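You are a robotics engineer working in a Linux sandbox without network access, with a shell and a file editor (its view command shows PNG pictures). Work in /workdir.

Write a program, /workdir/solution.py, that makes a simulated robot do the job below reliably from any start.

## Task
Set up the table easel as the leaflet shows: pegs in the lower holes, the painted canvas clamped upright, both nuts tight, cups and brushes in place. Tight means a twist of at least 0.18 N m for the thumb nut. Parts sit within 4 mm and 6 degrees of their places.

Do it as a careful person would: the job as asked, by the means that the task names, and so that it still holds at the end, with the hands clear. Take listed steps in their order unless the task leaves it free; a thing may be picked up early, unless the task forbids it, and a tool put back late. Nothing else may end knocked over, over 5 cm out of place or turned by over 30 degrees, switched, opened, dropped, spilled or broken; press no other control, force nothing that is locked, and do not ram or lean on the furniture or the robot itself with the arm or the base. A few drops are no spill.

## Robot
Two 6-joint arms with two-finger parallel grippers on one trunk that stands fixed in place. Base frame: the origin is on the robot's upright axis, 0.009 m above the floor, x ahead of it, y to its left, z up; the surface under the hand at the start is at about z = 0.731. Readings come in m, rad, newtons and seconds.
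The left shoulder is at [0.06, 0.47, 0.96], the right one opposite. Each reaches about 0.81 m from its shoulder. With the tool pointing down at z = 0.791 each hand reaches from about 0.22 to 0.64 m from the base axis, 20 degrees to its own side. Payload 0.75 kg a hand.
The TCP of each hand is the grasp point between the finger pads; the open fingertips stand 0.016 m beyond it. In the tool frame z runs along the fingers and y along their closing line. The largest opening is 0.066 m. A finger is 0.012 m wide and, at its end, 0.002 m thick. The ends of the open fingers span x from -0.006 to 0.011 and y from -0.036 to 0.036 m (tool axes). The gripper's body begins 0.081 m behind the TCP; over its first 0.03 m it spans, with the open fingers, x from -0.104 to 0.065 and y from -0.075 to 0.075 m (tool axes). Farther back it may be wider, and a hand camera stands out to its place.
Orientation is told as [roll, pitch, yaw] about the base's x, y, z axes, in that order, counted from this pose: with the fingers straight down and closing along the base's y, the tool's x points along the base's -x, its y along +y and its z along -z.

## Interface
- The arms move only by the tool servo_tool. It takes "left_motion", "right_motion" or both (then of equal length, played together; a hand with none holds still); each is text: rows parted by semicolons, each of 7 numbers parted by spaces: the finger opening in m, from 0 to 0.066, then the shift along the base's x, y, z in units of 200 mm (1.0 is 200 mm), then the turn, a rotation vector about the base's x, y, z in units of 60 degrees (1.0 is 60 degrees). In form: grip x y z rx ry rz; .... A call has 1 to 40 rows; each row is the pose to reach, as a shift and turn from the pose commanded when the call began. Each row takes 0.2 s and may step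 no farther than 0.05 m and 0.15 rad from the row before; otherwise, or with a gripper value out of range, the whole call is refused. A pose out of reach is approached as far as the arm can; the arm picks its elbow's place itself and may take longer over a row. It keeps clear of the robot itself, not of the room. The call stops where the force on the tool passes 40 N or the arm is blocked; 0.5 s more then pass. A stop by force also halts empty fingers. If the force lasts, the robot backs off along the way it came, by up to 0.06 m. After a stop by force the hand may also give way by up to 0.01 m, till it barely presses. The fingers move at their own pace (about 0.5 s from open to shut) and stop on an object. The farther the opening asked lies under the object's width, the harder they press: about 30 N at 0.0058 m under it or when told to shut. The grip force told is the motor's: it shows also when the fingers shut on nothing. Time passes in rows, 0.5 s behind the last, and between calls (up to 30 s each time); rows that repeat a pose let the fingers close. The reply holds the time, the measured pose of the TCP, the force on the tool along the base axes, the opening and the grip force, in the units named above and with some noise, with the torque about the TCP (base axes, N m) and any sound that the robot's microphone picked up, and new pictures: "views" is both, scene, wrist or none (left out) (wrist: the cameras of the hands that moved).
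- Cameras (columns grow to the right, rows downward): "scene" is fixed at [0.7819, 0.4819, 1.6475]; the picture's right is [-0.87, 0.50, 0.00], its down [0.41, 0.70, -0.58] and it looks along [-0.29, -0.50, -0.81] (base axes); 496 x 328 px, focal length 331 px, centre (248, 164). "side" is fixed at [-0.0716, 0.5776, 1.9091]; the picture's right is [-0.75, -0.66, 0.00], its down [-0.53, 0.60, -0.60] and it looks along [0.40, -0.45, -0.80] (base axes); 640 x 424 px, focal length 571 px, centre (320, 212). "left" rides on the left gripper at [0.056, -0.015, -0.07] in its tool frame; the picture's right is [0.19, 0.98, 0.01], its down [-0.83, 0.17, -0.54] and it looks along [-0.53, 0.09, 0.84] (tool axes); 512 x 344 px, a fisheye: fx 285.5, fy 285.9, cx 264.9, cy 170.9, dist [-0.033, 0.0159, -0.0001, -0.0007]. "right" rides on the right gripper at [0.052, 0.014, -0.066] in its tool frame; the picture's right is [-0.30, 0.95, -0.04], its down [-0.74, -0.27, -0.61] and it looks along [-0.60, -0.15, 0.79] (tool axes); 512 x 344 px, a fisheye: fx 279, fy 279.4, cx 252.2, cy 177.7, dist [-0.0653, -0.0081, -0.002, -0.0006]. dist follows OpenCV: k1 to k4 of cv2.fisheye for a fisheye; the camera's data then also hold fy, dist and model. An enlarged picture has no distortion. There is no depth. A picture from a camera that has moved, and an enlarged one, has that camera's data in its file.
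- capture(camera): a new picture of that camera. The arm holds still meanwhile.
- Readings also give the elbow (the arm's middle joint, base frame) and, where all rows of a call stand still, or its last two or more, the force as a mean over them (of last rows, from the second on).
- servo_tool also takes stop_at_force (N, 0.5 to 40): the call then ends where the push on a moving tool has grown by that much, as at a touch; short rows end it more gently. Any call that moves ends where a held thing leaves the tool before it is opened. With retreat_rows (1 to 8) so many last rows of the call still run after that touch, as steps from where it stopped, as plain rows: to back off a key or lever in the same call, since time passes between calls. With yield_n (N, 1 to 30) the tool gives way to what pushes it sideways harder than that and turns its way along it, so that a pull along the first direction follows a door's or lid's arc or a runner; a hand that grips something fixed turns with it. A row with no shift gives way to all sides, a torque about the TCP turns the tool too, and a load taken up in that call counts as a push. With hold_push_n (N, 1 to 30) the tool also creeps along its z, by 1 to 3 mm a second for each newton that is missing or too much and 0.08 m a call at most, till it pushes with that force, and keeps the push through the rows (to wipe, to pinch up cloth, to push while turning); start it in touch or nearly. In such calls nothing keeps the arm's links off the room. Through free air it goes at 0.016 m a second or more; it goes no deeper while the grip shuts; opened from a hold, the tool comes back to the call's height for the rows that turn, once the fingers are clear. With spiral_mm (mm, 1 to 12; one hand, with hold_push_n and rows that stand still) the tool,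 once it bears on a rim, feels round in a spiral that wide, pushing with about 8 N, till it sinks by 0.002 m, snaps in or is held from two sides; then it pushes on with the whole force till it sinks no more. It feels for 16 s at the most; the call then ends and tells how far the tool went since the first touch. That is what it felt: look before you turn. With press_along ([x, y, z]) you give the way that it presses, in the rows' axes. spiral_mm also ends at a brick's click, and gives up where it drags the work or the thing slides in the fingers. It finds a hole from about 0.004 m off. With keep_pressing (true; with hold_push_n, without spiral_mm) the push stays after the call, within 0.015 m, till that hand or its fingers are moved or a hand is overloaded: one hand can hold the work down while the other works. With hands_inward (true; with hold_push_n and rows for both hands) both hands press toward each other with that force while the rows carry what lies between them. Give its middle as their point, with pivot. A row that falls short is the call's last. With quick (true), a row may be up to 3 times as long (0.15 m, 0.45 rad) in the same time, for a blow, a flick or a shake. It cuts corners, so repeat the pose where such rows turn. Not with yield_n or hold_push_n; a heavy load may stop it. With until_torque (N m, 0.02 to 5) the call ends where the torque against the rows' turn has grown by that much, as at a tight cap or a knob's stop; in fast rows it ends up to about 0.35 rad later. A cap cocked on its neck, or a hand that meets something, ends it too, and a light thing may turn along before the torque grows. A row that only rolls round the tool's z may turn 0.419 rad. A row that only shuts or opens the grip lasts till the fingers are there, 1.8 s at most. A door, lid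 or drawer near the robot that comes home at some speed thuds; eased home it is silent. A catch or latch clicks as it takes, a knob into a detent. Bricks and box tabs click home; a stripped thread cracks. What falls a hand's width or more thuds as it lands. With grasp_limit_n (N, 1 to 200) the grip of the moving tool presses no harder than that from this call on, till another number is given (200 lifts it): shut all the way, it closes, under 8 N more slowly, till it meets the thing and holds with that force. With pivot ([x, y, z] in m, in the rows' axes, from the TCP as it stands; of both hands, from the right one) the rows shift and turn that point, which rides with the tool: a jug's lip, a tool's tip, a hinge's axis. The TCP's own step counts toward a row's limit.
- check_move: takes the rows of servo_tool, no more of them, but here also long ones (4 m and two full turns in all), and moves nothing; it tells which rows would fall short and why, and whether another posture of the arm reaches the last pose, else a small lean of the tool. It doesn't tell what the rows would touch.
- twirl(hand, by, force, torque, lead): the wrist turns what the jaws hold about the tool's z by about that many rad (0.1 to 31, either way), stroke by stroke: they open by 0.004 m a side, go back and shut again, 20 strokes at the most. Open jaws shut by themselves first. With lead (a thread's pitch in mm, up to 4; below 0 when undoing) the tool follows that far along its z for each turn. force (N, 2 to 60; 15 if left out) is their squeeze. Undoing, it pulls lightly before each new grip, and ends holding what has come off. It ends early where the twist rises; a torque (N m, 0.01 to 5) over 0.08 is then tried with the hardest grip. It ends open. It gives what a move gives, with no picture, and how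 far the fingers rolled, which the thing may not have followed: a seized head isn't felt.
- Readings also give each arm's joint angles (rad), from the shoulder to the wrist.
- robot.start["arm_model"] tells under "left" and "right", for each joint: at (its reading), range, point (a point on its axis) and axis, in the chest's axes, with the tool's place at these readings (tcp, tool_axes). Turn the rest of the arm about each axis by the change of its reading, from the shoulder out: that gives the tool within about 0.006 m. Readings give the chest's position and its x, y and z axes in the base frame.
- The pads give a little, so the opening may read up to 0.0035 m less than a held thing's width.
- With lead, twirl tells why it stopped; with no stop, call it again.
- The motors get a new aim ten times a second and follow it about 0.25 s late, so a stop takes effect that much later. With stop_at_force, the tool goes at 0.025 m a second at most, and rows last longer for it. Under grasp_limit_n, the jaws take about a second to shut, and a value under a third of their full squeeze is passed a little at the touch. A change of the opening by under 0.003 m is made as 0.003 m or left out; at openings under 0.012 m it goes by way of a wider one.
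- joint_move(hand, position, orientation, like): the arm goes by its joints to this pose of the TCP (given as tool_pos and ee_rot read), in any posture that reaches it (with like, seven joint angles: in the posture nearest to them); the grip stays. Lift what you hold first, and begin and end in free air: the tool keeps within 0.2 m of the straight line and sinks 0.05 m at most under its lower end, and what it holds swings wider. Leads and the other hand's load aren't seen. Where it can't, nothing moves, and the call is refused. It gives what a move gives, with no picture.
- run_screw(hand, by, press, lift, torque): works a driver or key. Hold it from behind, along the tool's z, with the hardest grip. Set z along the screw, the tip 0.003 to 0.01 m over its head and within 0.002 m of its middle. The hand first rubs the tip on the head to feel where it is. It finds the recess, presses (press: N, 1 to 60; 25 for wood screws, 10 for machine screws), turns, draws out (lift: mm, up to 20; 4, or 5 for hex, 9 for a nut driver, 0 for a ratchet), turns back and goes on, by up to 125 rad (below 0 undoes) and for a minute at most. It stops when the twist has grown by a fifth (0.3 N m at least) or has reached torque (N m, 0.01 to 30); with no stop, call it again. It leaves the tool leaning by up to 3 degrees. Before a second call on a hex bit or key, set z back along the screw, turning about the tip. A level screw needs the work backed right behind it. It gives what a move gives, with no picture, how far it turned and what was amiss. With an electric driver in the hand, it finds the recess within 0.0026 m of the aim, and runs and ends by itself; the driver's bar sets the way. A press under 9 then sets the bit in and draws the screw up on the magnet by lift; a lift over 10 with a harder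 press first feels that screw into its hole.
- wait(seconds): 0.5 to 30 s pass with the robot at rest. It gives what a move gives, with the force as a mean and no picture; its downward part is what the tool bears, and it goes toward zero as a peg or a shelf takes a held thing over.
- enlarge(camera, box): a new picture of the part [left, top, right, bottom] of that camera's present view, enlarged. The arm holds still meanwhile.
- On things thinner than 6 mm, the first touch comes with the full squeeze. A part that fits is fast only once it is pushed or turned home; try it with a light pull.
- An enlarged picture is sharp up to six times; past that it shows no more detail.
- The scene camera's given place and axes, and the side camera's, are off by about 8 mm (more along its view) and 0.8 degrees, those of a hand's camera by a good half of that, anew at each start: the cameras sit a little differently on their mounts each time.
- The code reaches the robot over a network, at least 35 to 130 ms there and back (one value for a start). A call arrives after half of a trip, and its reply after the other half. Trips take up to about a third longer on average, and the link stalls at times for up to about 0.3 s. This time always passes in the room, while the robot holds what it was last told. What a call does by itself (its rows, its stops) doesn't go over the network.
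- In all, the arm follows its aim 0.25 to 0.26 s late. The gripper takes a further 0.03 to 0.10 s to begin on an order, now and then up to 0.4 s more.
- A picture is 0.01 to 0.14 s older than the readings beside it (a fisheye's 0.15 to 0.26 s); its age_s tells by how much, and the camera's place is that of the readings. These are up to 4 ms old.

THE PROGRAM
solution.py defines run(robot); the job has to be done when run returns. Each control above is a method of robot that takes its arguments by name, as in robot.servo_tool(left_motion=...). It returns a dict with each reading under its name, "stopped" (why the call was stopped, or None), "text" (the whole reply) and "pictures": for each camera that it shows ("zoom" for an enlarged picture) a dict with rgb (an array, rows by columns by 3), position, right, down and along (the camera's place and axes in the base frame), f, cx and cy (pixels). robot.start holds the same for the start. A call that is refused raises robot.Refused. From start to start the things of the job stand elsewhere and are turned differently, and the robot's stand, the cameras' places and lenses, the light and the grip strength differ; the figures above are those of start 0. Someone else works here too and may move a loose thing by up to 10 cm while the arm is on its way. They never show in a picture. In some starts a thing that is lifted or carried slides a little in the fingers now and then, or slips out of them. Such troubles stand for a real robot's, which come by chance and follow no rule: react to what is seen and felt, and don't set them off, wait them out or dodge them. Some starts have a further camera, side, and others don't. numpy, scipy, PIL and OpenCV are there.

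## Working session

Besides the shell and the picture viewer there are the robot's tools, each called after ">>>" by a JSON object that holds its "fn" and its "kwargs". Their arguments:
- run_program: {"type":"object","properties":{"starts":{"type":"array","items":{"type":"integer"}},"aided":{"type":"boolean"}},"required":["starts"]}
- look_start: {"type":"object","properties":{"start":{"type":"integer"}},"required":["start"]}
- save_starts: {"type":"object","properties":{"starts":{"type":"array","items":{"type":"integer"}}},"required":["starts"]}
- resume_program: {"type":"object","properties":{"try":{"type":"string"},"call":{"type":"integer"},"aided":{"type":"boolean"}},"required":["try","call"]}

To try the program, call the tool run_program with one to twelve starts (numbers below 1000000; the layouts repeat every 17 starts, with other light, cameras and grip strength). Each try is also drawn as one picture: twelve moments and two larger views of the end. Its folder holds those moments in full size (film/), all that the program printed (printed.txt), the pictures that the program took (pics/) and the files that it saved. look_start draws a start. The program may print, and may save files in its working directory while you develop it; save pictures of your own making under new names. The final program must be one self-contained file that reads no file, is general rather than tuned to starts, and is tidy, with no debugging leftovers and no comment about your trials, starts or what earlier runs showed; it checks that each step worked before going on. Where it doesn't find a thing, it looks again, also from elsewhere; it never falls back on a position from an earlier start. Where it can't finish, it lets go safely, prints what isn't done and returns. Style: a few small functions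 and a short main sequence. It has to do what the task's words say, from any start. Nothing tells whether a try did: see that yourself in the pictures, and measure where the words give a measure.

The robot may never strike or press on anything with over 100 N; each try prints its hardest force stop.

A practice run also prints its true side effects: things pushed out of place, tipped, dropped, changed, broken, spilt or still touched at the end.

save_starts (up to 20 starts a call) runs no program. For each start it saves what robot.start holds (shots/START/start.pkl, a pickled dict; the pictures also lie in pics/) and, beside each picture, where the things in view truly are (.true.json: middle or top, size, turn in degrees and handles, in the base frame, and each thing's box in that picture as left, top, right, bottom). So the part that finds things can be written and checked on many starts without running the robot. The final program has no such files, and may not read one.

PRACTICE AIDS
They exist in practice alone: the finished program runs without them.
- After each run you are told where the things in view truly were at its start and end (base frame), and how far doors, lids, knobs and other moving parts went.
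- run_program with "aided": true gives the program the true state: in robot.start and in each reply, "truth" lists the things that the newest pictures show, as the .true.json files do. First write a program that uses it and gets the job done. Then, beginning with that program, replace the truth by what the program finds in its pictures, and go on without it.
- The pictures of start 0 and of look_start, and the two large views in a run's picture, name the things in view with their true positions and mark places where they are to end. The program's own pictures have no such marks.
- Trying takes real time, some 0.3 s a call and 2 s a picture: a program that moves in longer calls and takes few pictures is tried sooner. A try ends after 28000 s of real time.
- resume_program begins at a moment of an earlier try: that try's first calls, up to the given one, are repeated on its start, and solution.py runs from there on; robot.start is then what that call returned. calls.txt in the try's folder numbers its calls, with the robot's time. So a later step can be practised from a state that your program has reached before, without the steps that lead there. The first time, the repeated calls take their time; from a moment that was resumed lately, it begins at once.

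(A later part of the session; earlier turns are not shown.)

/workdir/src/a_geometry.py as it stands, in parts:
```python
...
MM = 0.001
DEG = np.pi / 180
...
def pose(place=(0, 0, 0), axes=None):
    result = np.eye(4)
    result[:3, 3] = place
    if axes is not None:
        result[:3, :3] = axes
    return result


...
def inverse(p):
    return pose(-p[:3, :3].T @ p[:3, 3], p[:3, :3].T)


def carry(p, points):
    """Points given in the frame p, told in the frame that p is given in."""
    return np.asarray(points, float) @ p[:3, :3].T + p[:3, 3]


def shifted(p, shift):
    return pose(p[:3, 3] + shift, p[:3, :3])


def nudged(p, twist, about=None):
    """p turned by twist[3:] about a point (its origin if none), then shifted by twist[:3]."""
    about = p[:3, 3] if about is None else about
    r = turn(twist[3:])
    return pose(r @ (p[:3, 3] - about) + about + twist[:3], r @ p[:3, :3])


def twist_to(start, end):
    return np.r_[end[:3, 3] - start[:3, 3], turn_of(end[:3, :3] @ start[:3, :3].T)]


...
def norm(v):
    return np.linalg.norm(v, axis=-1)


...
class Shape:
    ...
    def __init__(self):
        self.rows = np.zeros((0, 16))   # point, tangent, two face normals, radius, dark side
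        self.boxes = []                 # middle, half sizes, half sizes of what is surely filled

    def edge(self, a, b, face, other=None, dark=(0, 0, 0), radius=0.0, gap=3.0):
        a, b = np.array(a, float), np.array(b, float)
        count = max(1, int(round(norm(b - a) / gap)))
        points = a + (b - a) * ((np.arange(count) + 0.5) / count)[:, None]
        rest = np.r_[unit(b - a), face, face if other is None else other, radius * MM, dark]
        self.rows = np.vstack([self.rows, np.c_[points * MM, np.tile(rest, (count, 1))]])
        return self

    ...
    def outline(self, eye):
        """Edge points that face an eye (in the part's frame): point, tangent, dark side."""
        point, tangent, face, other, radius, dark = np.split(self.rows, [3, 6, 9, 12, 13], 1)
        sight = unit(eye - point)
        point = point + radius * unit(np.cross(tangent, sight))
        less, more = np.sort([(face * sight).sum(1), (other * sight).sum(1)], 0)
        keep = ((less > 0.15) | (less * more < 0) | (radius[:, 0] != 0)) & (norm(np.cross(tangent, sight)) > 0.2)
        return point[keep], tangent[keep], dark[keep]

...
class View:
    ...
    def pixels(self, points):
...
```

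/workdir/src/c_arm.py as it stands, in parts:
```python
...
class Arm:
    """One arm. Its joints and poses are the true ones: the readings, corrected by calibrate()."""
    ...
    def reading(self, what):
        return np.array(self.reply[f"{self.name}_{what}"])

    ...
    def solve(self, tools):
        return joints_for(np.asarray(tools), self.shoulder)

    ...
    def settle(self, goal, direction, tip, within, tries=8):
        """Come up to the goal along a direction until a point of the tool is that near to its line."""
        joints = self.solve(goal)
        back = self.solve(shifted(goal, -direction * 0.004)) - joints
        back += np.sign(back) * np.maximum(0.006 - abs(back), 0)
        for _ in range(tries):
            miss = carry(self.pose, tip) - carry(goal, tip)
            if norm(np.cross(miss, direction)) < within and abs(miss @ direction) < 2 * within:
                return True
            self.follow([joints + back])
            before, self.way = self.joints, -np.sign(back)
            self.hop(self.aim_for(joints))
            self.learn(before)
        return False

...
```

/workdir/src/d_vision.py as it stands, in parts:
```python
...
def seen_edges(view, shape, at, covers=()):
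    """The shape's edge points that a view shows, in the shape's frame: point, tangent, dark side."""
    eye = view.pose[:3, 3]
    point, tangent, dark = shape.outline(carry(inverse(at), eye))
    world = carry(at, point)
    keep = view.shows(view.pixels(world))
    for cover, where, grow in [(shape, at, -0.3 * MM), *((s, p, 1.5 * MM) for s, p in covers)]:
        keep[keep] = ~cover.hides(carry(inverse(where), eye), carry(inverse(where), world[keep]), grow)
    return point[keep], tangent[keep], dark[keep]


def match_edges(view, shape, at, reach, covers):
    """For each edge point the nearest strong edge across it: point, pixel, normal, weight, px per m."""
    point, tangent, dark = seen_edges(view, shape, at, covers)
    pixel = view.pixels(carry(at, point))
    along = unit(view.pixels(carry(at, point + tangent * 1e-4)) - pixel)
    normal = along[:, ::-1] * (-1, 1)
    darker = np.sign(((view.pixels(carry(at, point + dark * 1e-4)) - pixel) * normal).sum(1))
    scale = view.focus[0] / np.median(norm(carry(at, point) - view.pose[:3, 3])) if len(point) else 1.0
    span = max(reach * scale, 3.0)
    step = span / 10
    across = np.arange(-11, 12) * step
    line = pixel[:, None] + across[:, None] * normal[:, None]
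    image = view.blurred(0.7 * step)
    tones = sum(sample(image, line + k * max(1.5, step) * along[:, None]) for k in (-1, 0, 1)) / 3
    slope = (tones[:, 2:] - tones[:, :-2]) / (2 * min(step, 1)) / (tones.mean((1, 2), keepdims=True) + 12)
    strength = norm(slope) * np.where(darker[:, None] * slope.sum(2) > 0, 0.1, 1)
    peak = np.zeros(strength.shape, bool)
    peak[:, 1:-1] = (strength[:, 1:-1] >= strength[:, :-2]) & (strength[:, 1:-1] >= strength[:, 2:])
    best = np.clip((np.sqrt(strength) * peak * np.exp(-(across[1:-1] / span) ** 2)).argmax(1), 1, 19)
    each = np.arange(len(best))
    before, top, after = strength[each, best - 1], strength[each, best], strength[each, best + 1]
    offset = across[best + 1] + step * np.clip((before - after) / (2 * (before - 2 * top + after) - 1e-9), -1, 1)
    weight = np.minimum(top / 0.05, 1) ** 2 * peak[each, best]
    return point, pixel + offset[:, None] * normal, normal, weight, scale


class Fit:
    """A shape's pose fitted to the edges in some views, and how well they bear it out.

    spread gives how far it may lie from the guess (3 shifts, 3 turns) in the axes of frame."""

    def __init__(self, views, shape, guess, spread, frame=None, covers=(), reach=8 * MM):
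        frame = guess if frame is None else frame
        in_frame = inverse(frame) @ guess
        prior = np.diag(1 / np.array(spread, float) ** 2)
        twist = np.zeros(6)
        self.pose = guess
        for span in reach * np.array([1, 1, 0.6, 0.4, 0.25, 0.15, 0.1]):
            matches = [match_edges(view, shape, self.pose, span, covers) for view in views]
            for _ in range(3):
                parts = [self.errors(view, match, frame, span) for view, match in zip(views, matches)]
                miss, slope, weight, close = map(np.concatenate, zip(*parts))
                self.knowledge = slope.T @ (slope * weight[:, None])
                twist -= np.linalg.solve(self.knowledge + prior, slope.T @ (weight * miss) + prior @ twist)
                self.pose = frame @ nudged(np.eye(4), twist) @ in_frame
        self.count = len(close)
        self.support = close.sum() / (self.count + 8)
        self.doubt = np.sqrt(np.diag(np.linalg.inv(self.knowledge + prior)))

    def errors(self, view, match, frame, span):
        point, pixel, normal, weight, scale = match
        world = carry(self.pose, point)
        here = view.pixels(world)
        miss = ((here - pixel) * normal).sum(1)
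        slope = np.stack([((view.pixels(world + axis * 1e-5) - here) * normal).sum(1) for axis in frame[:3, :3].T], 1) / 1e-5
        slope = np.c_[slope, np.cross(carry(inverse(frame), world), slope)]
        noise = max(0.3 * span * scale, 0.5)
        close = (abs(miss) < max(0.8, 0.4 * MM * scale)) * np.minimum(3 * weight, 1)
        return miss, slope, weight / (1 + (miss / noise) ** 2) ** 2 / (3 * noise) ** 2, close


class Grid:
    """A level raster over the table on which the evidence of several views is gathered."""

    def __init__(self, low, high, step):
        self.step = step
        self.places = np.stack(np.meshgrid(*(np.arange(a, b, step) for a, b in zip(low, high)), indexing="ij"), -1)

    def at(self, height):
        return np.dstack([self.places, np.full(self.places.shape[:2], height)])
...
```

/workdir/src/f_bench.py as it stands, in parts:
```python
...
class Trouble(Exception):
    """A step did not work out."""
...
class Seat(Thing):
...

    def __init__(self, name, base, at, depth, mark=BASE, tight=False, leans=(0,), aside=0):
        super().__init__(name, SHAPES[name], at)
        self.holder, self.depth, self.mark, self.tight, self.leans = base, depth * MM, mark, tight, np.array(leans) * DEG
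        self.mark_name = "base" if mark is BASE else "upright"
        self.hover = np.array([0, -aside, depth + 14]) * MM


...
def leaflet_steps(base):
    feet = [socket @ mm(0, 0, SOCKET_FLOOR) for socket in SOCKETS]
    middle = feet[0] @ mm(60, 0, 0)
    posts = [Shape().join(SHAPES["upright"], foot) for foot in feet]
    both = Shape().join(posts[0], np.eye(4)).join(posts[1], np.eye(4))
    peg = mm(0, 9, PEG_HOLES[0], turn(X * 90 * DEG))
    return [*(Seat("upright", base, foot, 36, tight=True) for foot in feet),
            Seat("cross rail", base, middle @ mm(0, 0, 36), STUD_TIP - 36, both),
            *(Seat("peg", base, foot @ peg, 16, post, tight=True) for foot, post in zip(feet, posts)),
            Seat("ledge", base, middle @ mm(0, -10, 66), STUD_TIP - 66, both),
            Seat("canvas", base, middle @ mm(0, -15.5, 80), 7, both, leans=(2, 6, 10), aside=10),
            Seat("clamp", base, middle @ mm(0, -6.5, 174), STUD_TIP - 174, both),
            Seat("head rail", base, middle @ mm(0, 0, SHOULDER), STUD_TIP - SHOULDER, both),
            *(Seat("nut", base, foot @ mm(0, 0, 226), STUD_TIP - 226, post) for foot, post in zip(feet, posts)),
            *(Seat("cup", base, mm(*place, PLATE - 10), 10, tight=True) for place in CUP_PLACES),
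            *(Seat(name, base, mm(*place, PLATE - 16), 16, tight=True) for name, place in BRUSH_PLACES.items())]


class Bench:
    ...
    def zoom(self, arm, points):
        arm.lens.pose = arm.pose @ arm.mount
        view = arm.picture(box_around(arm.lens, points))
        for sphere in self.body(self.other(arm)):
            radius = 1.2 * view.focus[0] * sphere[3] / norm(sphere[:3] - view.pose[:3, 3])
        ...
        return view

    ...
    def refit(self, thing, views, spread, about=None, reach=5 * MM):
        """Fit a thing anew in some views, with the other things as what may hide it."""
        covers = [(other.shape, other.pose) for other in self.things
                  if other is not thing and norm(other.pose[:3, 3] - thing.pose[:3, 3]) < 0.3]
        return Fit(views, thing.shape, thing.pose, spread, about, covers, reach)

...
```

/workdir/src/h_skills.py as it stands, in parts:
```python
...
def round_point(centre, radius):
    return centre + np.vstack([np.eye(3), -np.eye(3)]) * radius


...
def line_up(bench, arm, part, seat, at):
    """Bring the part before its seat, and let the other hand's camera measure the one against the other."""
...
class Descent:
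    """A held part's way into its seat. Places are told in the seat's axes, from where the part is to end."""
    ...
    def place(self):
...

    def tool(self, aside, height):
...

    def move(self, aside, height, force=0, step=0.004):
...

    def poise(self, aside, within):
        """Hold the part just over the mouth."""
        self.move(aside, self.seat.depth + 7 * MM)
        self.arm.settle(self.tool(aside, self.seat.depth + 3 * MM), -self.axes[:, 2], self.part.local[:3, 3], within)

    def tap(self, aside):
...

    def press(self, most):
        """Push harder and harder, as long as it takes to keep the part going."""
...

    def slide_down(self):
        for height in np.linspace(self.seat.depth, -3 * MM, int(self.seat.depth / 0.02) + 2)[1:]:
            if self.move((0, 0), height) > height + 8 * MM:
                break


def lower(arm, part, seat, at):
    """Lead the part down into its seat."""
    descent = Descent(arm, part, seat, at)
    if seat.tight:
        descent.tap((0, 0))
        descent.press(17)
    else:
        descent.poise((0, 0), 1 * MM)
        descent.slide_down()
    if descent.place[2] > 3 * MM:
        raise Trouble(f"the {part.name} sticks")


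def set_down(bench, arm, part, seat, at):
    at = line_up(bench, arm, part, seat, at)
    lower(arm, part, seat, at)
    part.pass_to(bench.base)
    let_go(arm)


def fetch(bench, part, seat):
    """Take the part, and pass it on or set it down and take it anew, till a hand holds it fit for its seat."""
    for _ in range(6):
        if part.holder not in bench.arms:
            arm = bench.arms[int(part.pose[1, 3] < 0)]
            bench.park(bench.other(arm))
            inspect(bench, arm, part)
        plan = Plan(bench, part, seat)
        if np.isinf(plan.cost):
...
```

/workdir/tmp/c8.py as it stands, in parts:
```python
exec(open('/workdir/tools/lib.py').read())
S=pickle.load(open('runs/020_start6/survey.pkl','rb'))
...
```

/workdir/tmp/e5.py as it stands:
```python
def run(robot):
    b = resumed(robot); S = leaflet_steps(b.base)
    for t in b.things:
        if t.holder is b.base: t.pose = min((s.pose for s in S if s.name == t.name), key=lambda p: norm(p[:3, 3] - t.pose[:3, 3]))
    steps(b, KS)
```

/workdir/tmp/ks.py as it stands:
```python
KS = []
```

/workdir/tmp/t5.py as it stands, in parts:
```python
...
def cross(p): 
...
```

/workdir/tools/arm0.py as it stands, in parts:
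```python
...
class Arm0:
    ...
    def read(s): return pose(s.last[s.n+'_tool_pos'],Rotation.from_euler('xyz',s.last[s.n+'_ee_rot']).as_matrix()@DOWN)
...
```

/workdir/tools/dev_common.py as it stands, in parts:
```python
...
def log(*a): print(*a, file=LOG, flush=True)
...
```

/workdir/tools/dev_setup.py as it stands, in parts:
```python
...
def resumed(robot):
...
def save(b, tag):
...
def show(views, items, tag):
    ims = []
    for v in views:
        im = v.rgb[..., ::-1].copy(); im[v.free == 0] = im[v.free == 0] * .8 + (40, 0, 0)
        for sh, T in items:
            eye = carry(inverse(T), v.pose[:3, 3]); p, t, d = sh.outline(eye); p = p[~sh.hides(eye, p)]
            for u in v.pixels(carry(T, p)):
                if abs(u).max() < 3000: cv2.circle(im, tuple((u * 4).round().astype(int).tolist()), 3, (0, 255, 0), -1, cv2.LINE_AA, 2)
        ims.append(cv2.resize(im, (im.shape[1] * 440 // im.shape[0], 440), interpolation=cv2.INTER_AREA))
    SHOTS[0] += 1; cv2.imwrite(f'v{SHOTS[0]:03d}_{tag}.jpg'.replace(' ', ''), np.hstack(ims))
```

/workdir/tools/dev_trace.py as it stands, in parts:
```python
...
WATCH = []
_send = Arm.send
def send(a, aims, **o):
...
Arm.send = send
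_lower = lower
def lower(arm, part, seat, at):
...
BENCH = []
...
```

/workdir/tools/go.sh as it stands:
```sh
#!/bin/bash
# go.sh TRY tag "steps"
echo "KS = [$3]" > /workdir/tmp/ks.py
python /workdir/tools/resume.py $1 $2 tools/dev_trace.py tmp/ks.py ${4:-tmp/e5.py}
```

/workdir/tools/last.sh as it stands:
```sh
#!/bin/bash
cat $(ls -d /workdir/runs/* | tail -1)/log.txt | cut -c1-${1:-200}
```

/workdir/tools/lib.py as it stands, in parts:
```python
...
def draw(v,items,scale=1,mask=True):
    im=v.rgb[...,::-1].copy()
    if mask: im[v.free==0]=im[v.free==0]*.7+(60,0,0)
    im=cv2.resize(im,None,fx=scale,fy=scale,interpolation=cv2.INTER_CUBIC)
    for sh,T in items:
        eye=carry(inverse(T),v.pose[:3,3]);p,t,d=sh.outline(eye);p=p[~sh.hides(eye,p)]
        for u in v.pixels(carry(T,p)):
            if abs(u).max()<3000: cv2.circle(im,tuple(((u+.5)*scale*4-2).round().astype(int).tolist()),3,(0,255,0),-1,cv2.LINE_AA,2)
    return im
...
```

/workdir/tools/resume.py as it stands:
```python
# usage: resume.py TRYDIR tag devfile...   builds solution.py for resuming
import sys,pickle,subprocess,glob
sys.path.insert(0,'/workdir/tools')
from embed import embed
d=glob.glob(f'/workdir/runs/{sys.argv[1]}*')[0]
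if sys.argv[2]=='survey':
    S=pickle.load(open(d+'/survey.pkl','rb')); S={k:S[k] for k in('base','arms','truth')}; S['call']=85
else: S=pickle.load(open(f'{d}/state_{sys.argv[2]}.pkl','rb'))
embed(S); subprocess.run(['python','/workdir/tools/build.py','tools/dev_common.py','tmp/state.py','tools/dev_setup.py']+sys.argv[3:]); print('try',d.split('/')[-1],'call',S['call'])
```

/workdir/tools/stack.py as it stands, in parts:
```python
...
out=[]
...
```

```bash
cd /workdir && tools/last.sh
```

```text
(1, 0) [  1.46   0.3  181.61] [  1.89   0.77 176.27] [ 5.  -2.3  3.8]
(0, 0) [  0.05   0.26 180.71] [ -0.11   0.52 164.94] [ 5.4 -3.  -0.6]
(-1, 0) [ -1.02  -0.09 180.62] [ -1.36   0.18 165.11] [ 5.  -3.4 -1.2]
(-2, 0) [ -1.8    0.37 180.43] [ -3.38   1.   164.92] [ 4.9 -4.1 -0.5]
(-3, 0) [ -2.75   0.37 179.87] [ -2.91   1.3  165.67] [ 4.2 -3.8 -0.8]
(-4, 0) [ -4.06   0.15 180.11] [ -4.54   1.03 166.54] [ 4.3 -2.6  0.3]
(-5, 0) [ -5.02   0.69 179.65] [ -4.89   0.04 166.78] [ 5.3 -3.3  0.4]
(-1.5, -3) [ -1.36  -2.42 179.88] [ -1.43  -3.18 175.99] [ 5.9 -2.1  3.7]
(-1.5, -2) [ -1.8   -2.05 180.1 ] [ -2.11  -0.84 164.94] [ 5.2 -3.4 -0.8]
(-1.5, -1) [ -1.83  -0.43 180.62] [ -2.74   0.3  165.38] [ 5.6 -2.6  0.4]
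(-1.5, 1) [ -1.66   1.45 181.18] [ -1.98   1.43 165.23] [ 5.1 -3.3 -0.3]
(-1.5, 2) [ -1.86   2.01 180.61] [ -1.74   2.6  166.04] [ 4.9 -3.7 -0.4]
(-1.5, 3) [ -1.75   3.25 180.04] [ -1.99   2.8  165.69] [ 5.3 -2.9 -0.4]
[  0.08   0.17 180.22]
```

```bash
cd /workdir && ls runs/024_start0/pics | head -30; python - <<'E'
import cv2,numpy as np
a=cv2.imread('runs/024_start0/v007_line_up_crossrail.jpg'); b=cv2.imread('runs/024_start0/v006_register.jpg')
cv2.imwrite('tmp/m.png',cv2.resize(np.vstack([a,b]),None,fx=1.7,fy=1.7,interpolation=cv2.INTER_CUBIC))
E
```

```text
257_zoom.json
257_zoom.png
258_left.json
258_left.png
259_right.json
259_right.png
267_zoom.json
267_zoom.png
270_zoom.json
270_zoom.png
273_zoom.json
273_zoom.png
282_left.json
282_left.png
286_zoom.json
286_zoom.png
292_zoom.json
292_zoom.png
295_zoom.json
295_zoom.png
298_left.json
298_left.png
```

View /workdir/tmp/m.png

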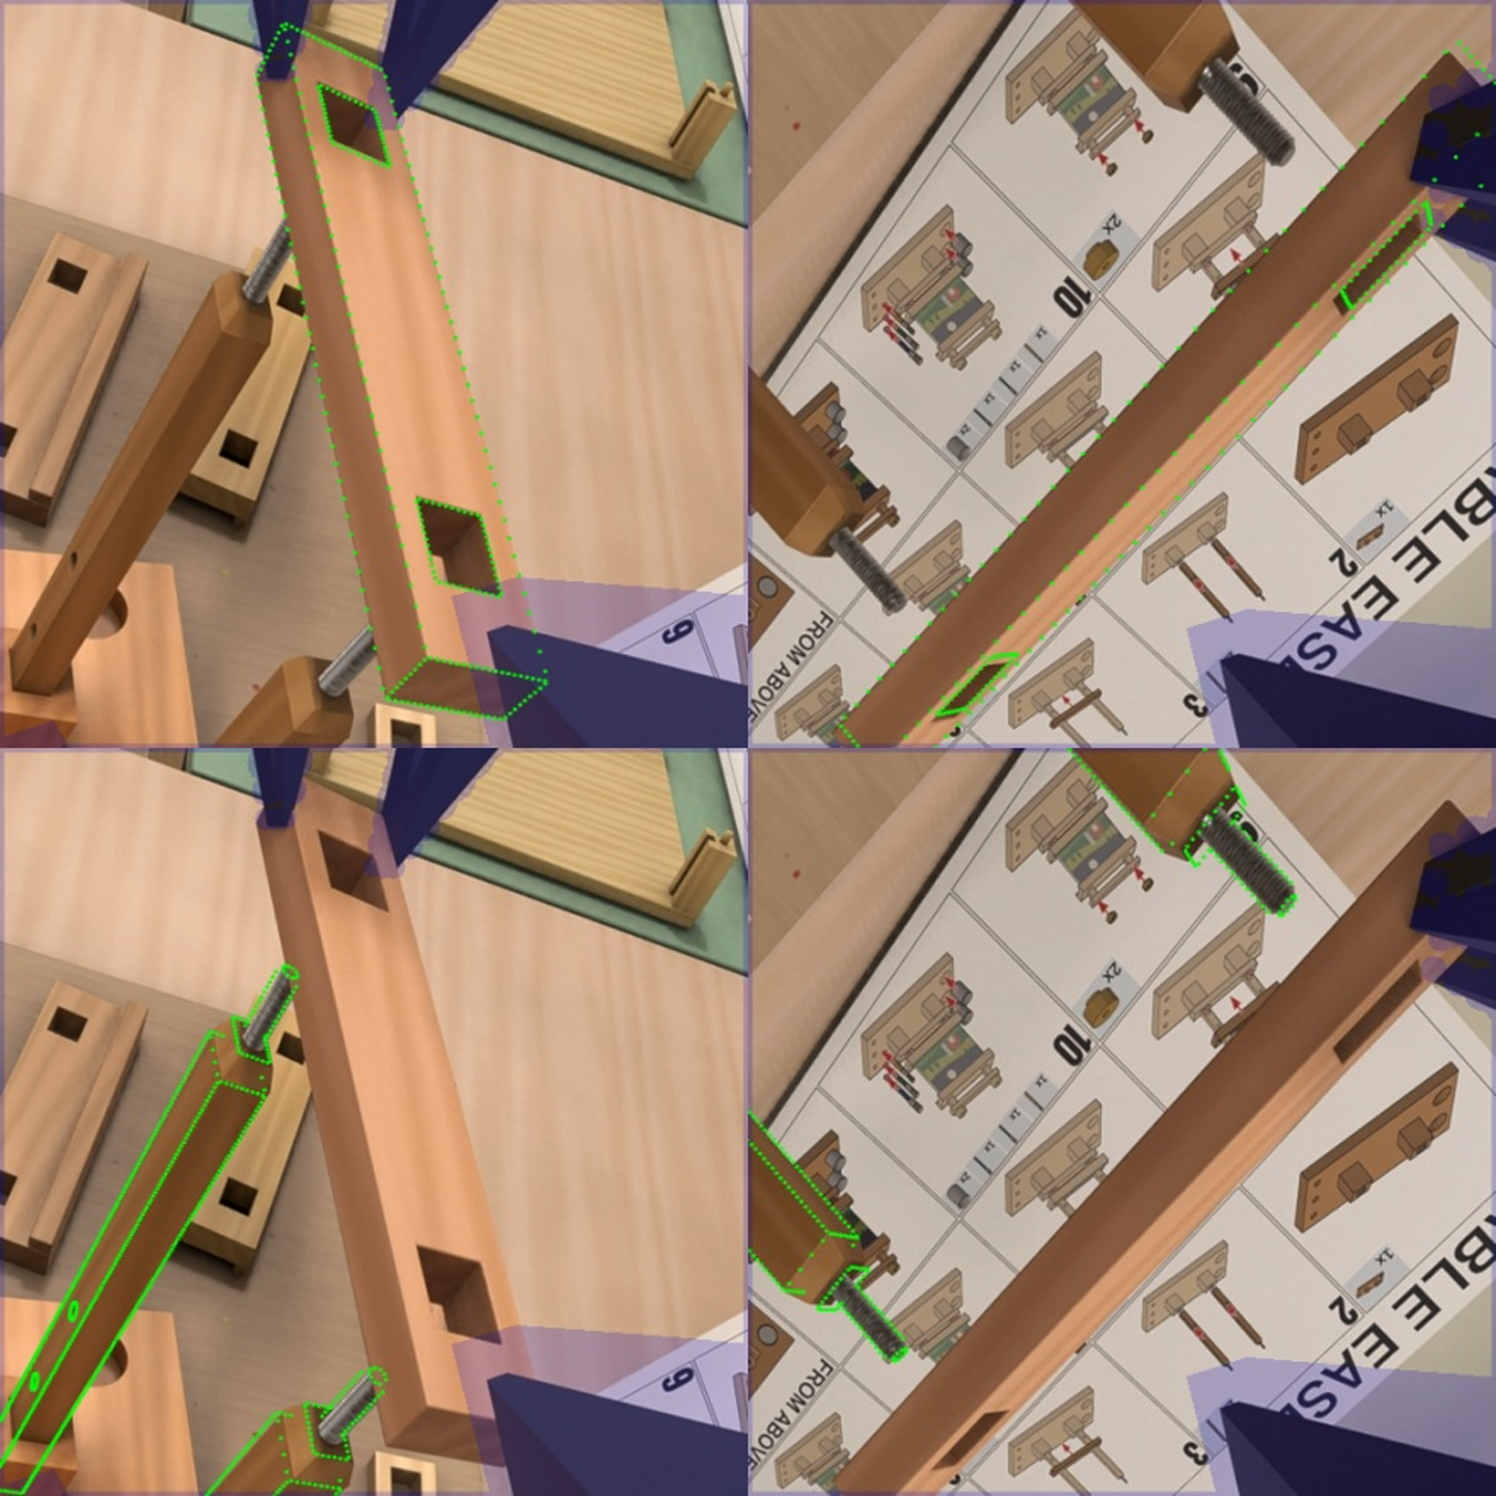

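```bash
cd /workdir && python - <<'E'
s=open('src/a_geometry.py').read()
s=s.replace("np.zeros((0, 16))   # point, tangent, two face normals, radius, dark side","np.zeros((0, 17))   # point, tangent, two face normals, radius, dark side, weight")
s=s.replace("radius * MM, dark]","radius * MM, dark, 6 / (count + 5)]")
s=s.replace("point, tangent, dark side.\"\"\"\n        point, tangent, face, other, radius, dark = np.split(self.rows, [3, 6, 9, 12, 13], 1)","point, tangent, dark side, weight.\"\"\"\n        point, tangent, face, other, radius, dark, weight = np.split(self.rows, [3, 6, 9, 12, 13, 16], 1)")
s=s.replace("return point[keep], tangent[keep], dark[keep]","return point[keep], tangent[keep], dark[keep], weight[keep, 0]")
open('src/a_geometry.py','w').write(s)
s=open('src/d_vision.py').read()
s=s.replace("point, tangent, dark side.\"\"\"\n    eye","point, tangent, dark side, weight.\"\"\"\n    eye")
s=s.replace("    point, tangent, dark = shape.outline(carry(inverse(at), eye))\n    world = carry(at, point)","    edges = shape.outline(carry(inverse(at), eye))\n    world = carry(at, edges[0])")
s=s.replace("    return point[keep], tangent[keep], dark[keep]","    return [column[keep] for column in edges]")
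s=s.replace("point, pixel, normal, weight, px per m.","point, pixel, normal, weight, clearness, px per m.")
s=s.replace("    point, tangent, dark = seen_edges(","    point, tangent, dark, weight = seen_edges(")
s=s.replace('''    weight = np.minimum(top / 0.05, 1) ** 2 * peak[each, best]
    return point, pixel + offset[:, None] * normal, normal, weight, scale''','''    clear = np.minimum(top / 0.05, 1) ** 2 * peak[each, best]
    return point, pixel + offset[:, None] * normal, normal, weight, clear, scale''')
a=s.index('class Fit:'); b=s.index('class Grid:')
s=s[:a]+'''class Fit:
    """A shape's pose fitted to the edges in some views, and how well they bear it out.

    spread gives how far it may lie from the guess (3 shifts, 3 turns) in the axes of frame,
    slack how far each camera may lie from where its view has it."""

    def __init__(self, views, shape, guess, spread, frame=None, covers=(), reach=8 * MM, slack=1e-6):
        self.frame = guess if frame is None else frame
        in_frame = inverse(self.frame) @ guess
        prior = np.diag(1 / np.r_[spread, np.tile((slack, slack, 4 * slack), len(views))] ** 2)
        self.values, self.pose = np.zeros(len(prior)), guess
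        for span in reach * np.array([1, 1, 0.7, 0.5, 0.35, 0.25, 0.15]):
            matches = [match_edges(view, shape, self.seen_by(view, k), span, covers) for k, view in enumerate(views)]
            for _ in range(3):
                parts = [self.errors(view, k, matches[k], span) for k, view in enumerate(views)]
                miss, slope, weight, close = map(np.concatenate, zip(*parts))
                knowledge = slope.T @ (slope * weight[:, None])
                self.values -= np.linalg.solve(knowledge + prior, slope.T @ (weight * miss) + prior @ self.values)
                self.pose = self.frame @ nudged(np.eye(4), self.values[:6]) @ in_frame
        self.knowledge, self.count = knowledge[:6, :6], len(close)
        self.support = close.sum() / (self.count + 8)

    def seen_by(self, view, index):
        return shifted(self.pose, view.pose[:3, :3] @ self.values[6 + 3 * index:9 + 3 * index])

    def errors(self, view, index, match, span):
        point, pixel, normal, weight, clear, scale = match
        world = carry(self.seen_by(view, index), point)
        here = view.pixels(world + np.vstack([np.zeros(3), np.eye(3) * 1e-5])[:, None])
        miss = ((here[0] - pixel) * normal).sum(1)
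        by_shift = ((here[1:] - here[0]) * normal).sum(2).T / 1e-5
        slope = np.zeros((len(point), len(self.values)))
        slope[:, :3] = by_shift @ self.frame[:3, :3]
        slope[:, 3:6] = np.cross(carry(inverse(self.frame), world), slope[:, :3])
        slope[:, 6 + 3 * index:9 + 3 * index] = by_shift @ view.pose[:3, :3]
        noise = max(0.3 * span * scale, 0.5)
        close = (abs(miss) < max(0.8, 0.4 * MM * scale)) * np.minimum(3 * clear, 1)
        return miss, slope, weight * clear / (1 + (miss / noise) ** 2) ** 2 / (2 * noise) ** 2, close


'''+s[b:]
open('src/d_vision.py','w').write(s)
s=open('src/f_bench.py').read()
s=s.replace("return Fit(views, thing.shape, thing.pose, spread, about, covers, reach)","return Fit(views, thing.shape, thing.pose, spread, about, covers, reach, slack=0.5 * MM)")
open('src/f_bench.py','w').write(s)
for f in('tools/lib.py','tools/dev_setup.py'):
    s=open(f).read(); s=s.replace("p,t,d=sh.outline(eye)","p=sh.outline(eye)[0]").replace("p, t, d = sh.outline(eye)","p = sh.outline(eye)[0]"); open(f,'w').write(s)
s=open('src/h_skills.py').read()
a=s.index('    def slide_down'); b=s.index('def set_down')
s=s[:a]+'''    def slide_down(self):
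        """Go down in stages. Where the part catches, lift it a little and try to one side."""
        self.poise((0, 0), 1 * MM)
        for aside in search_pattern(2.5 * MM, 7):
            self.move(aside, self.place[2] + 3 * MM * aside.any())
            while True:
                height = max(self.place[2] - 0.016, -5 * MM)
                caught = self.move(aside, height) > height + 4 * MM
                if self.place[2] < 2.5 * MM:
                    return True
                if caught:
                    break
        return False


def search_pattern(step, count):
    """Places in a plane: the middle, then round it."""
    rings = [(0, 0)] + [(1, angle) for angle in (0, 180, 120, 300, 240, 60)] + [(1.75, angle) for angle in range(30, 360, 60)]
    return [step * radius * np.array([np.cos(angle * DEG), np.sin(angle * DEG)]) for radius, angle in rings[:count]]


def lower(arm, part, seat, at):
    """Lead the part down into its seat."""
    descent = Descent(arm, part, seat, at)
    if seat.tight:
        descent.tap((0, 0))
        descent.press(17)
    else:
        descent.slide_down()
    if descent.place[2] > 3 * MM:
        raise Trouble(f"the {part.name} sticks")


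'''+s[b:]
open('src/h_skills.py','w').write(s)
E
tools/go.sh 023 done1 2
```

```text
1575 lines
try 023_start0 call 218
```

>>> {"fn": "resume_program", "kwargs": {"try": "023_start0", "call": 218}}

```text
start 0: the program ran to its end; ended at 453 s after 68 calls; force stops 0; side effects: none; picture: runs/026_start0/film.png
truly, at the start (base frame, m): easel base middle [0.469, -0.031, 0.768], turned -83.0 degrees; easel upright middle [0.635, 0.056, 0.854], turned 87.0 degrees; rest peg middle [0.364, -0.325, 0.754], turned -155.0 degrees; easel upright middle [0.603, -0.083, 0.854], turned 98.0 degrees; rest peg middle [0.355, 0.012, 0.754], turned 116.0 degrees; cross rail middle [0.375, 0.284, 0.744], turned 65.0 degrees; picture ledge middle [0.467, 0.24, 0.747], turned 76.0 degrees; top clamp middle [0.567, 0.263, 0.747], turned -106.0 degrees; head rail middle [0.663, 0.224, 0.743], turned -98.0 degrees; painted canvas middle [0.623, -0.319, 0.787], turned 87.0 degrees; dipper cup middle [0.415, -0.284, 0.756], turned 107.0 degrees; dipper cup middle [0.499, -0.517, 0.75], turned -92.0 degrees; blue stencil brush middle [0.53, -0.293, 0.797], turned -135.0 degrees; green stencil brush middle [0.514, -0.401, 0.792], turned -108.0 degrees; yellow stencil brush middle [0.503, -0.238, 0.787], turned -61.0 degrees; thumb nut middle [0.336, -0.142, 0.744], turned -28.0 degrees
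truly, at the end (base frame, m): easel base middle [0.467, -0.033, 0.768], turned -83.0 degrees; easel upright middle [0.476, 0.028, 0.877], turned 97.0 degrees; rest peg middle [0.364, -0.325, 0.754], turned -155.0 degrees; easel upright middle [0.49, -0.091, 0.877], turned 97.0 degrees; rest peg middle [0.355, 0.012, 0.754], turned 116.0 degrees; cross rail middle [0.47, -0.032, 0.803], turned 97.0 degrees; picture ledge middle [0.467, 0.24, 0.747], turned 76.0 degrees; top clamp middle [0.567, 0.263, 0.747], turned -106.0 degrees; head rail middle [0.663, 0.224, 0.743], turned -98.0 degrees; painted canvas middle [0.623, -0.318, 0.787], turned 87.0 degrees; dipper cup middle [0.416, -0.284, 0.756], turned 107.0 degrees; dipper cup middle [0.499, -0.517, 0.75], turned -92.0 degrees; blue stencil brush middle [0.53, -0.293, 0.797], turned -135.0 degrees; green stencil brush middle [0.514, -0.4, 0.792], turned -108.0 degrees; yellow stencil brush middle [0.503, -0.238, 0.787], turned -61.0 degrees; thumb nut middle [0.336, -0.142, 0.744], turned -28.0 degrees
cross rail [-0.77  1.03 -0.75  0.   -0.08 -0.2 ]
```

```bash
cd /workdir && tools/last.sh
```

```text
STEP 2 cross rail
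  1 inspect cross rail moved [ 3.02  0.85 -0.78  0.02 -0.14 -0.2 ] sup 0.98 510
  plan cross rail 1.24 left pad [-78.   0.   9.] z [ 0.59  0.   -0.81] y [-0. -1. -0.] seat
  2 take cross rail moved [ 0.08  0.69  0.42 -0.   -0.    0.  ] sup 0.76 121
  3 check_hold cross rail moved [-0.69 -1.03  1.8  -1.32  0.6  -0.01] sup 0.73 94
  plan cross rail 0.46 left pad [-79.01   0.18   9.21] z [ 0.57  0.   -0.82] y [ 0. -1. -0.] seat
  4 line_up base moved [-1.44 -2.02 -0.    0.   -0.   -0.29] sup 0.94 684
  5 line_up cross rail moved [-0.85  0.66 -2.19  1.46  0.22 -0.33] sup 0.92 539
  6 register [array([ 0.23, -0.23, -0.06]), array([-0.1 , -0.3 , -0.15])]
  7 line_up cross rail moved [-0.22 -0.35  0.06 -0.01  0.01 -0.  ] sup 0.95 446
STATE hover256 call 256 time 411.4
     [ -0.44   0.8  207.35   0.12  -0.27   0.18] F [ 5.3 -4.5 -0.1] T [0.07 0.04 0.  ] w 27.0 412.4 []
     [ -1.82   3.23 208.07   0.24  -0.18   0.46] F [ 0.7 -0.6  0. ] T [ 0.04  0.04 -0.07] w 27.0 413.2 []
     [ -2.57   3.75 204.75  -0.19   0.4    0.44] F [-3.6  2.7 -2. ] T [-0.01  0.    0.  ] w 27.0 414.7 []
     [ -1.93   2.1  205.38  -0.12   0.02   0.33] F [-5.2  3.8 -1.9] T [ 0.   -0.03  0.02] w 27.0 416.3 []
     [  0.09  -1.02 201.89   0.12   0.08  -0.13] F [ 3.5 -2.7 -0.2] T [ 0.09 -0.02 -0.01] w 27.0 417.9 []
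     [ -0.2    0.62 186.15   0.02   0.2   -0.14] F [ 5.  -4.1 -0.3] T [ 0.12  0.   -0.05] w 27.0 419.6 []
     [ -0.36   0.78 170.28   0.03   0.21  -0.11] F [ 4.9 -3.1 -0.3] T [ 0.17 -0.01 -0.06] w 27.0 421.4 []
     [ -0.77   0.65 156.63   0.16   0.07  -0.16] F [ 4.9 -3.3 -0.4] T [ 0.07  0.01 -0.05] w 27.0 423.2 []
     [ -0.16   0.25 142.09   0.16   0.08  -0.13] F [ 4.7 -2.3 -0.5] T [ 0.1   0.01 -0.02] w 27.0 424.9 []
     [ -0.49   0.23 124.96   0.17   0.09  -0.04] F [ 0.9 -0.4  0.1] T [ 0.1   0.01 -0.03] w 27.0 426.7 []
     [ -0.33   0.57 109.77   0.04   0.06   0.11] F [ 0.9 -0.5  0.5] T [ 0.1   0.01 -0.03] w 27.0 428.5 []
     [-0.32  0.04 94.74  0.11 -0.01 -0.02] F [ 0.5 -0.2  0.7] T [ 0.09  0.05 -0.04] w 27.0 430.2 []
     [-0.62  0.18 78.85  0.12 -0.    0.06] F [0.7 0.5 1.1] T [ 0.07  0.07 -0.01] w 27.0 432.0 []
     [-0.35  0.51 63.81  0.13  0.01  0.08] F [ 0.6 -0.1  0.8] T [ 0.1   0.02 -0.06] w 27.0 433.8 []
     [ 0.2   0.56 49.14  0.09  0.03  0.07] F [ 1.1 -0.4  1. ] T [ 0.09  0.05 -0.04] w 27.0 435.6 []
     [ 0.18  0.47 33.2   0.1   0.04  0.09] F [-0.2  0.9  0.1] T [ 0.09  0.04 -0.04] w 27.0 437.3 []
     [-0.03  0.39 17.75  0.15  0.08  0.09] F [0.6 0.2 1.2] T [ 0.1   0.03 -0.04] w 27.0 439.1 []
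     [-0.58  0.28  0.51 -0.18  0.17  0.06] F [-0.3  0.8  0.2] T [ 0.09  0.04 -0.05] w 27.0 440.9 []
  8 inspect cross rail moved [ 0.77  0.88 -0.92 -0.11 -0.02 -0.18] sup 0.9 292
VERIFY cross rail [-0.77  1.03 -0.75  0.   -0.08 -0.2 ]
STATE done2 call 286 time 452.7
```

```bash
cd /workdir && cat > tmp/e4.py <<'E'
def run(robot):
    b = resumed(robot); seat = leaflet_steps(b.base)[3]; BENCH[:] = [b]
    part = min((t for t in b.things if t.name == seat.name and t.holder is not b.base), key=lambda t: norm(t.pose[:3, 3] - seat.pose[:3, 3]))
    arm, at = fetch(b, part, seat); at = line_up(b, arm, part, seat, at); save(b, 'hover'); WATCH[:] = part, at
    d = Descent(arm, part, seat, at); d.tap((0, 0)); o = d.place[:2]
    for f in (0, 2, 4, 6):
        d.move(o, d.place[2] - .004, f); v = b.zoom(arm, round_point(part.pose[:3, 3], .03)); show([v], [(part.shape, part.pose), (seat.mark, b.base.pose)], 'push')
E
tools/go.sh 026 done2 "" tmp/e4.py
```

```text
1577 lines
try 026_start0 call 286
```

>>> {"fn": "resume_program", "kwargs": {"try": "026_start0", "call": 286}}

```text
start 0: the program ran to its end; ended at 518 s after 54 calls; force stops 0; side effects: easel peg1 is still touched; picture: runs/027_start0/film.png
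truly, at the start (base frame, m): easel base middle [0.469, -0.031, 0.768], turned -83.0 degrees; easel upright middle [0.635, 0.056, 0.854], turned 87.0 degrees; rest peg middle [0.364, -0.325, 0.754], turned -155.0 degrees; easel upright middle [0.603, -0.083, 0.854], turned 98.0 degrees; rest peg middle [0.355, 0.012, 0.754], turned 116.0 degrees; cross rail middle [0.375, 0.284, 0.744], turned 65.0 degrees; picture ledge middle [0.467, 0.24, 0.747], turned 76.0 degrees; top clamp middle [0.567, 0.263, 0.747], turned -106.0 degrees; head rail middle [0.663, 0.224, 0.743], turned -98.0 degrees; painted canvas middle [0.623, -0.319, 0.787], turned 87.0 degrees; dipper cup middle [0.415, -0.284, 0.756], turned 107.0 degrees; dipper cup middle [0.499, -0.517, 0.75], turned -92.0 degrees; blue stencil brush middle [0.53, -0.293, 0.797], turned -135.0 degrees; green stencil brush middle [0.514, -0.401, 0.792], turned -108.0 degrees; yellow stencil brush middle [0.503, -0.238, 0.787], turned -61.0 degrees; thumb nut middle [0.336, -0.142, 0.744], turned -28.0 degrees
truly, at the end (base frame, m): easel base middle [0.477, -0.024, 0.768], turned -86.0 degrees; easel upright middle [0.49, 0.037, 0.877], turned 94.0 degrees; rest peg middle [0.364, -0.325, 0.754], turned -155.0 degrees; easel upright middle [0.497, -0.083, 0.877], turned 94.0 degrees; rest peg middle [0.471, 0.035, 0.82], turned -74.0 degrees; cross rail middle [0.48, -0.024, 0.803], turned 94.0 degrees; picture ledge middle [0.467, 0.24, 0.747], turned 76.0 degrees; top clamp middle [0.567, 0.263, 0.747], turned -106.0 degrees; head rail middle [0.663, 0.224, 0.743], turned -98.0 degrees; painted canvas middle [0.623, -0.318, 0.787], turned 87.0 degrees; dipper cup middle [0.416, -0.284, 0.756], turned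 107.0 degrees; dipper cup middle [0.499, -0.517, 0.75], turned -92.0 degrees; blue stencil brush middle [0.53, -0.293, 0.797], turned -135.0 degrees; green stencil brush middle [0.514, -0.4, 0.792], turned -108.0 degrees; yellow stencil brush middle [0.503, -0.238, 0.787], turned -61.0 degrees; thumb nut middle [0.336, -0.142, 0.744], turned -28.0 degrees
```

```bash
cd /workdir && tools/last.sh; K=0.7 python tools/stack.py 1540 $(ls -d runs/* | tail -1)/v*.jpg
```

```text
  1 inspect peg moved [ 1.1   1.78 -0.97  0.    0.04  0.09] sup 0.93 135
  plan peg 1.97 left pad [ 0.81  0.   27.17] z [ 0.41  0.   -0.91] y [0. 1. 0.] seat
  2 take peg moved [ 0.43 -0.77  0.79 -0.    0.    0.  ] sup 0.87 85
  3 check_hold peg moved [ 0.09  0.1  -0.48 -0.31 -0.94 -0.  ] sup 0.72 38
  plan peg 0.48 left pad [ 1.24 -0.12 27.63] z [ 0.39  0.   -0.92] y [-0.  1.  0.] seat
  4 line_up base moved [ 1.01  0.63  0.    0.   -0.   -0.14] sup 0.89 530
  5 line_up peg moved [-0.38 -0.16  2.64  0.2  -1.48  0.03] sup 0.83 149
  6 register [array([0.6 , 0.4 , 0.07]), array([-0.5 ,  0.05, -0.77])]
  7 line_up peg moved [ 0.8   0.49 -0.74 -0.    0.01  0.  ] sup 0.85 108
STATE hover call 320 time 502.0
     [ 0.63 -0.89 22.49  0.03  0.06 -0.25] F [-0.6  3.3  1.7] T [ 0.06 -0.02  0.  ] w 12.8 502.9 []
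     [ 0.43 -1.74 22.67 -0.32 -0.05 -0.09] F [ 0.6 -1.  -1.4] T [-0.06  0.04 -0.07] w 12.8 503.7 []
     [-0.34  0.56 22.43  0.16 -0.04  0.06] F [ 1.8 -3.7 -2.4] T [ 0.01 -0.03 -0.05] w 12.8 505.3 []
     [-0.74  0.06 22.84 -0.06  0.07  0.09] F [ 2.2 -3.2 -1.7] T [-0.02  0.01 -0.05] w 12.8 507.0 []
     [ 0.64 -0.03 11.51  0.13  0.19 -0.1 ] F [-1.6  1.9  1.3] T [ 0.04 -0.02  0.06] w 12.8 509.2 []
     [ 0.64  0.68  8.23  0.15  0.07 -0.23] F [-2.8  2.9  1.1] T [ 0.05 -0.09  0.04] w 12.8 510.2 []
     [ 0.74 -0.56  2.46 -0.15  0.08 -0.01] F [-1.7  0.9  1.2] T [-0.01 -0.01 -0.01] w 12.8 512.3 []
     [ 0.61 -0.09  0.07 -0.04  0.08  0.04] F [-8.9  4.   4.2] T [0.02 0.07 0.04] w 12.8 514.4 []
     [ -2.14  -7.26 -13.79  -0.73   0.25  -0.16] F [-4.5  1.   2.7] T [-0.05  0.02 -0.09] w 12.8 516.5 []
```

View /workdir/tmp/m.png

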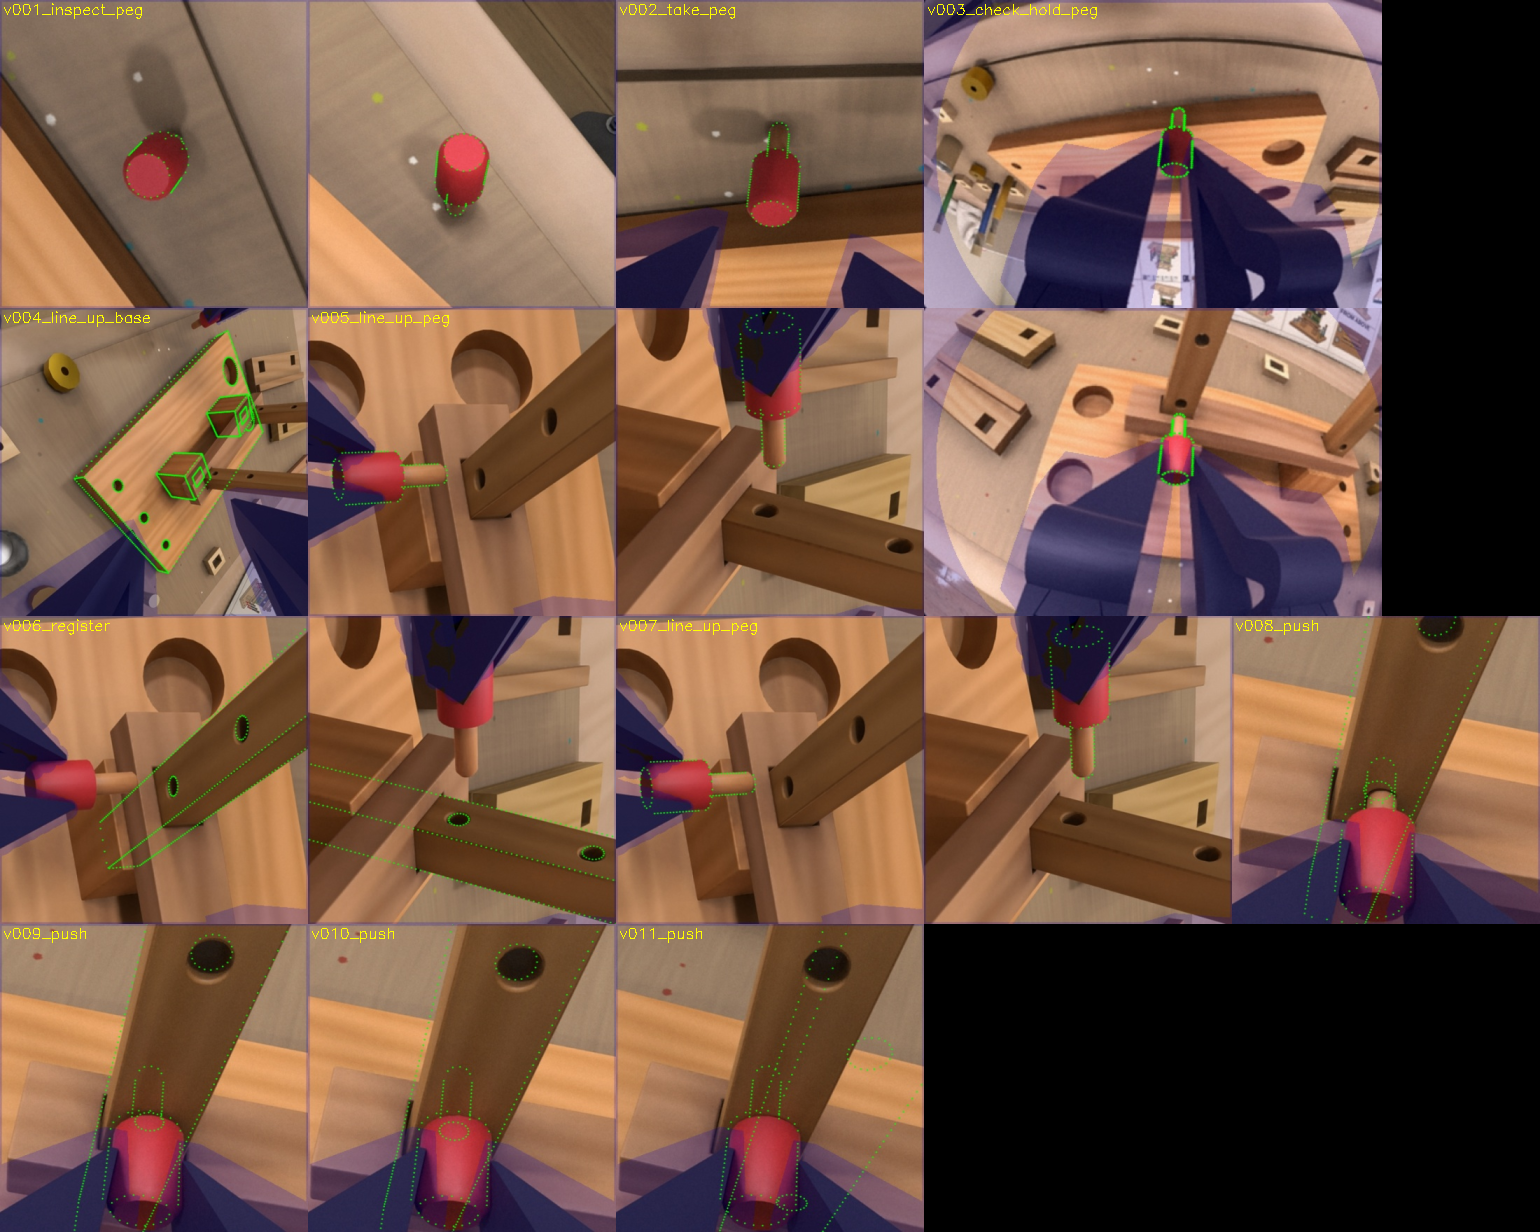

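```bash
cd /workdir && python - <<'E'
s=open('src/h_skills.py').read()
a=s.index('    def poise('); b=s.index('def search_pattern')
s=s[:a]+'''    def poise(self, aside, height):
        self.move(aside, height + 4 * MM)
        self.arm.settle(self.tool(aside, height), -self.axes[:, 2], self.part.local[:3, 3], 0.45 * self.seat.play)

    def sink(self, aside, force=0):
        """Go down in stages for as long as the part follows. Tells whether it got to the bottom."""
        while self.place[2] > -1 * MM:
            before = self.place[2]
            stage = 0.016 if 0.02 < before < self.seat.depth - 0.03 else 0.007
            if before - self.move(aside, max(before - stage, -4 * MM), force) < 2 * MM:
                break
        return self.place[2] < 2.5 * MM

    def run(self):
        """Where the part catches, lift it a little and try to one side."""
        height = self.seat.depth
        for aside in search_pattern(self.seat.play, 13):
            self.poise(aside, height + 3 * MM)
            if self.sink(aside):
                return True
            height = self.place[2]
        return False


'''+s[b:]
a=s.index('    descent = Descent('); b=s.index('def set_down')
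s=s[:a]+'''    if not Descent(arm, part, seat, at).run():
        raise Trouble(f"the {part.name} sticks")


'''+s[b:]
open('src/h_skills.py','w').write(s)
s=open('src/f_bench.py').read()
s=s.replace("tight=False, leans","play=2.5, leans").replace("self.mark, self.tight, self.leans = base, depth * MM, mark, tight,","self.mark, self.play, self.leans = base, depth * MM, mark, play * MM,").replace("tight=True","play=1.4")
open('src/f_bench.py','w').write(s)
s=open('src/c_arm.py').read()
s=s.replace("abs(miss @ direction) < 2 * within","abs(miss @ direction) < 2 * MM")
open('src/c_arm.py','w').write(s)
s=open('tools/dev_trace.py').read()
a=s.index('_send = Arm.send'); b=s.index('_lower = lower')
s=s[:a]+'''_sink = Descent.sink
def sink(d, aside, force=0):
    p = d.place / MM; r = _sink(d, aside, force); log('    sink', np.array(aside) / MM, force, p, '->', d.place / MM, twist_to(d.at, d.part.pose)[3:] @ d.axes / DEG, 'F', d.arm.reading('wrist_force') @ d.axes, 'w', round(d.arm.reading('width') / MM, 1), d.arm.reply['time_s']); return r
Descent.sink = sink
'''+s[b:]
open('tools/dev_trace.py','w').write(s)
E
tools/go.sh 026 done2 "3,4,5,6,7,8"
```

```text
1560 lines
try 026_start0 call 286
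```

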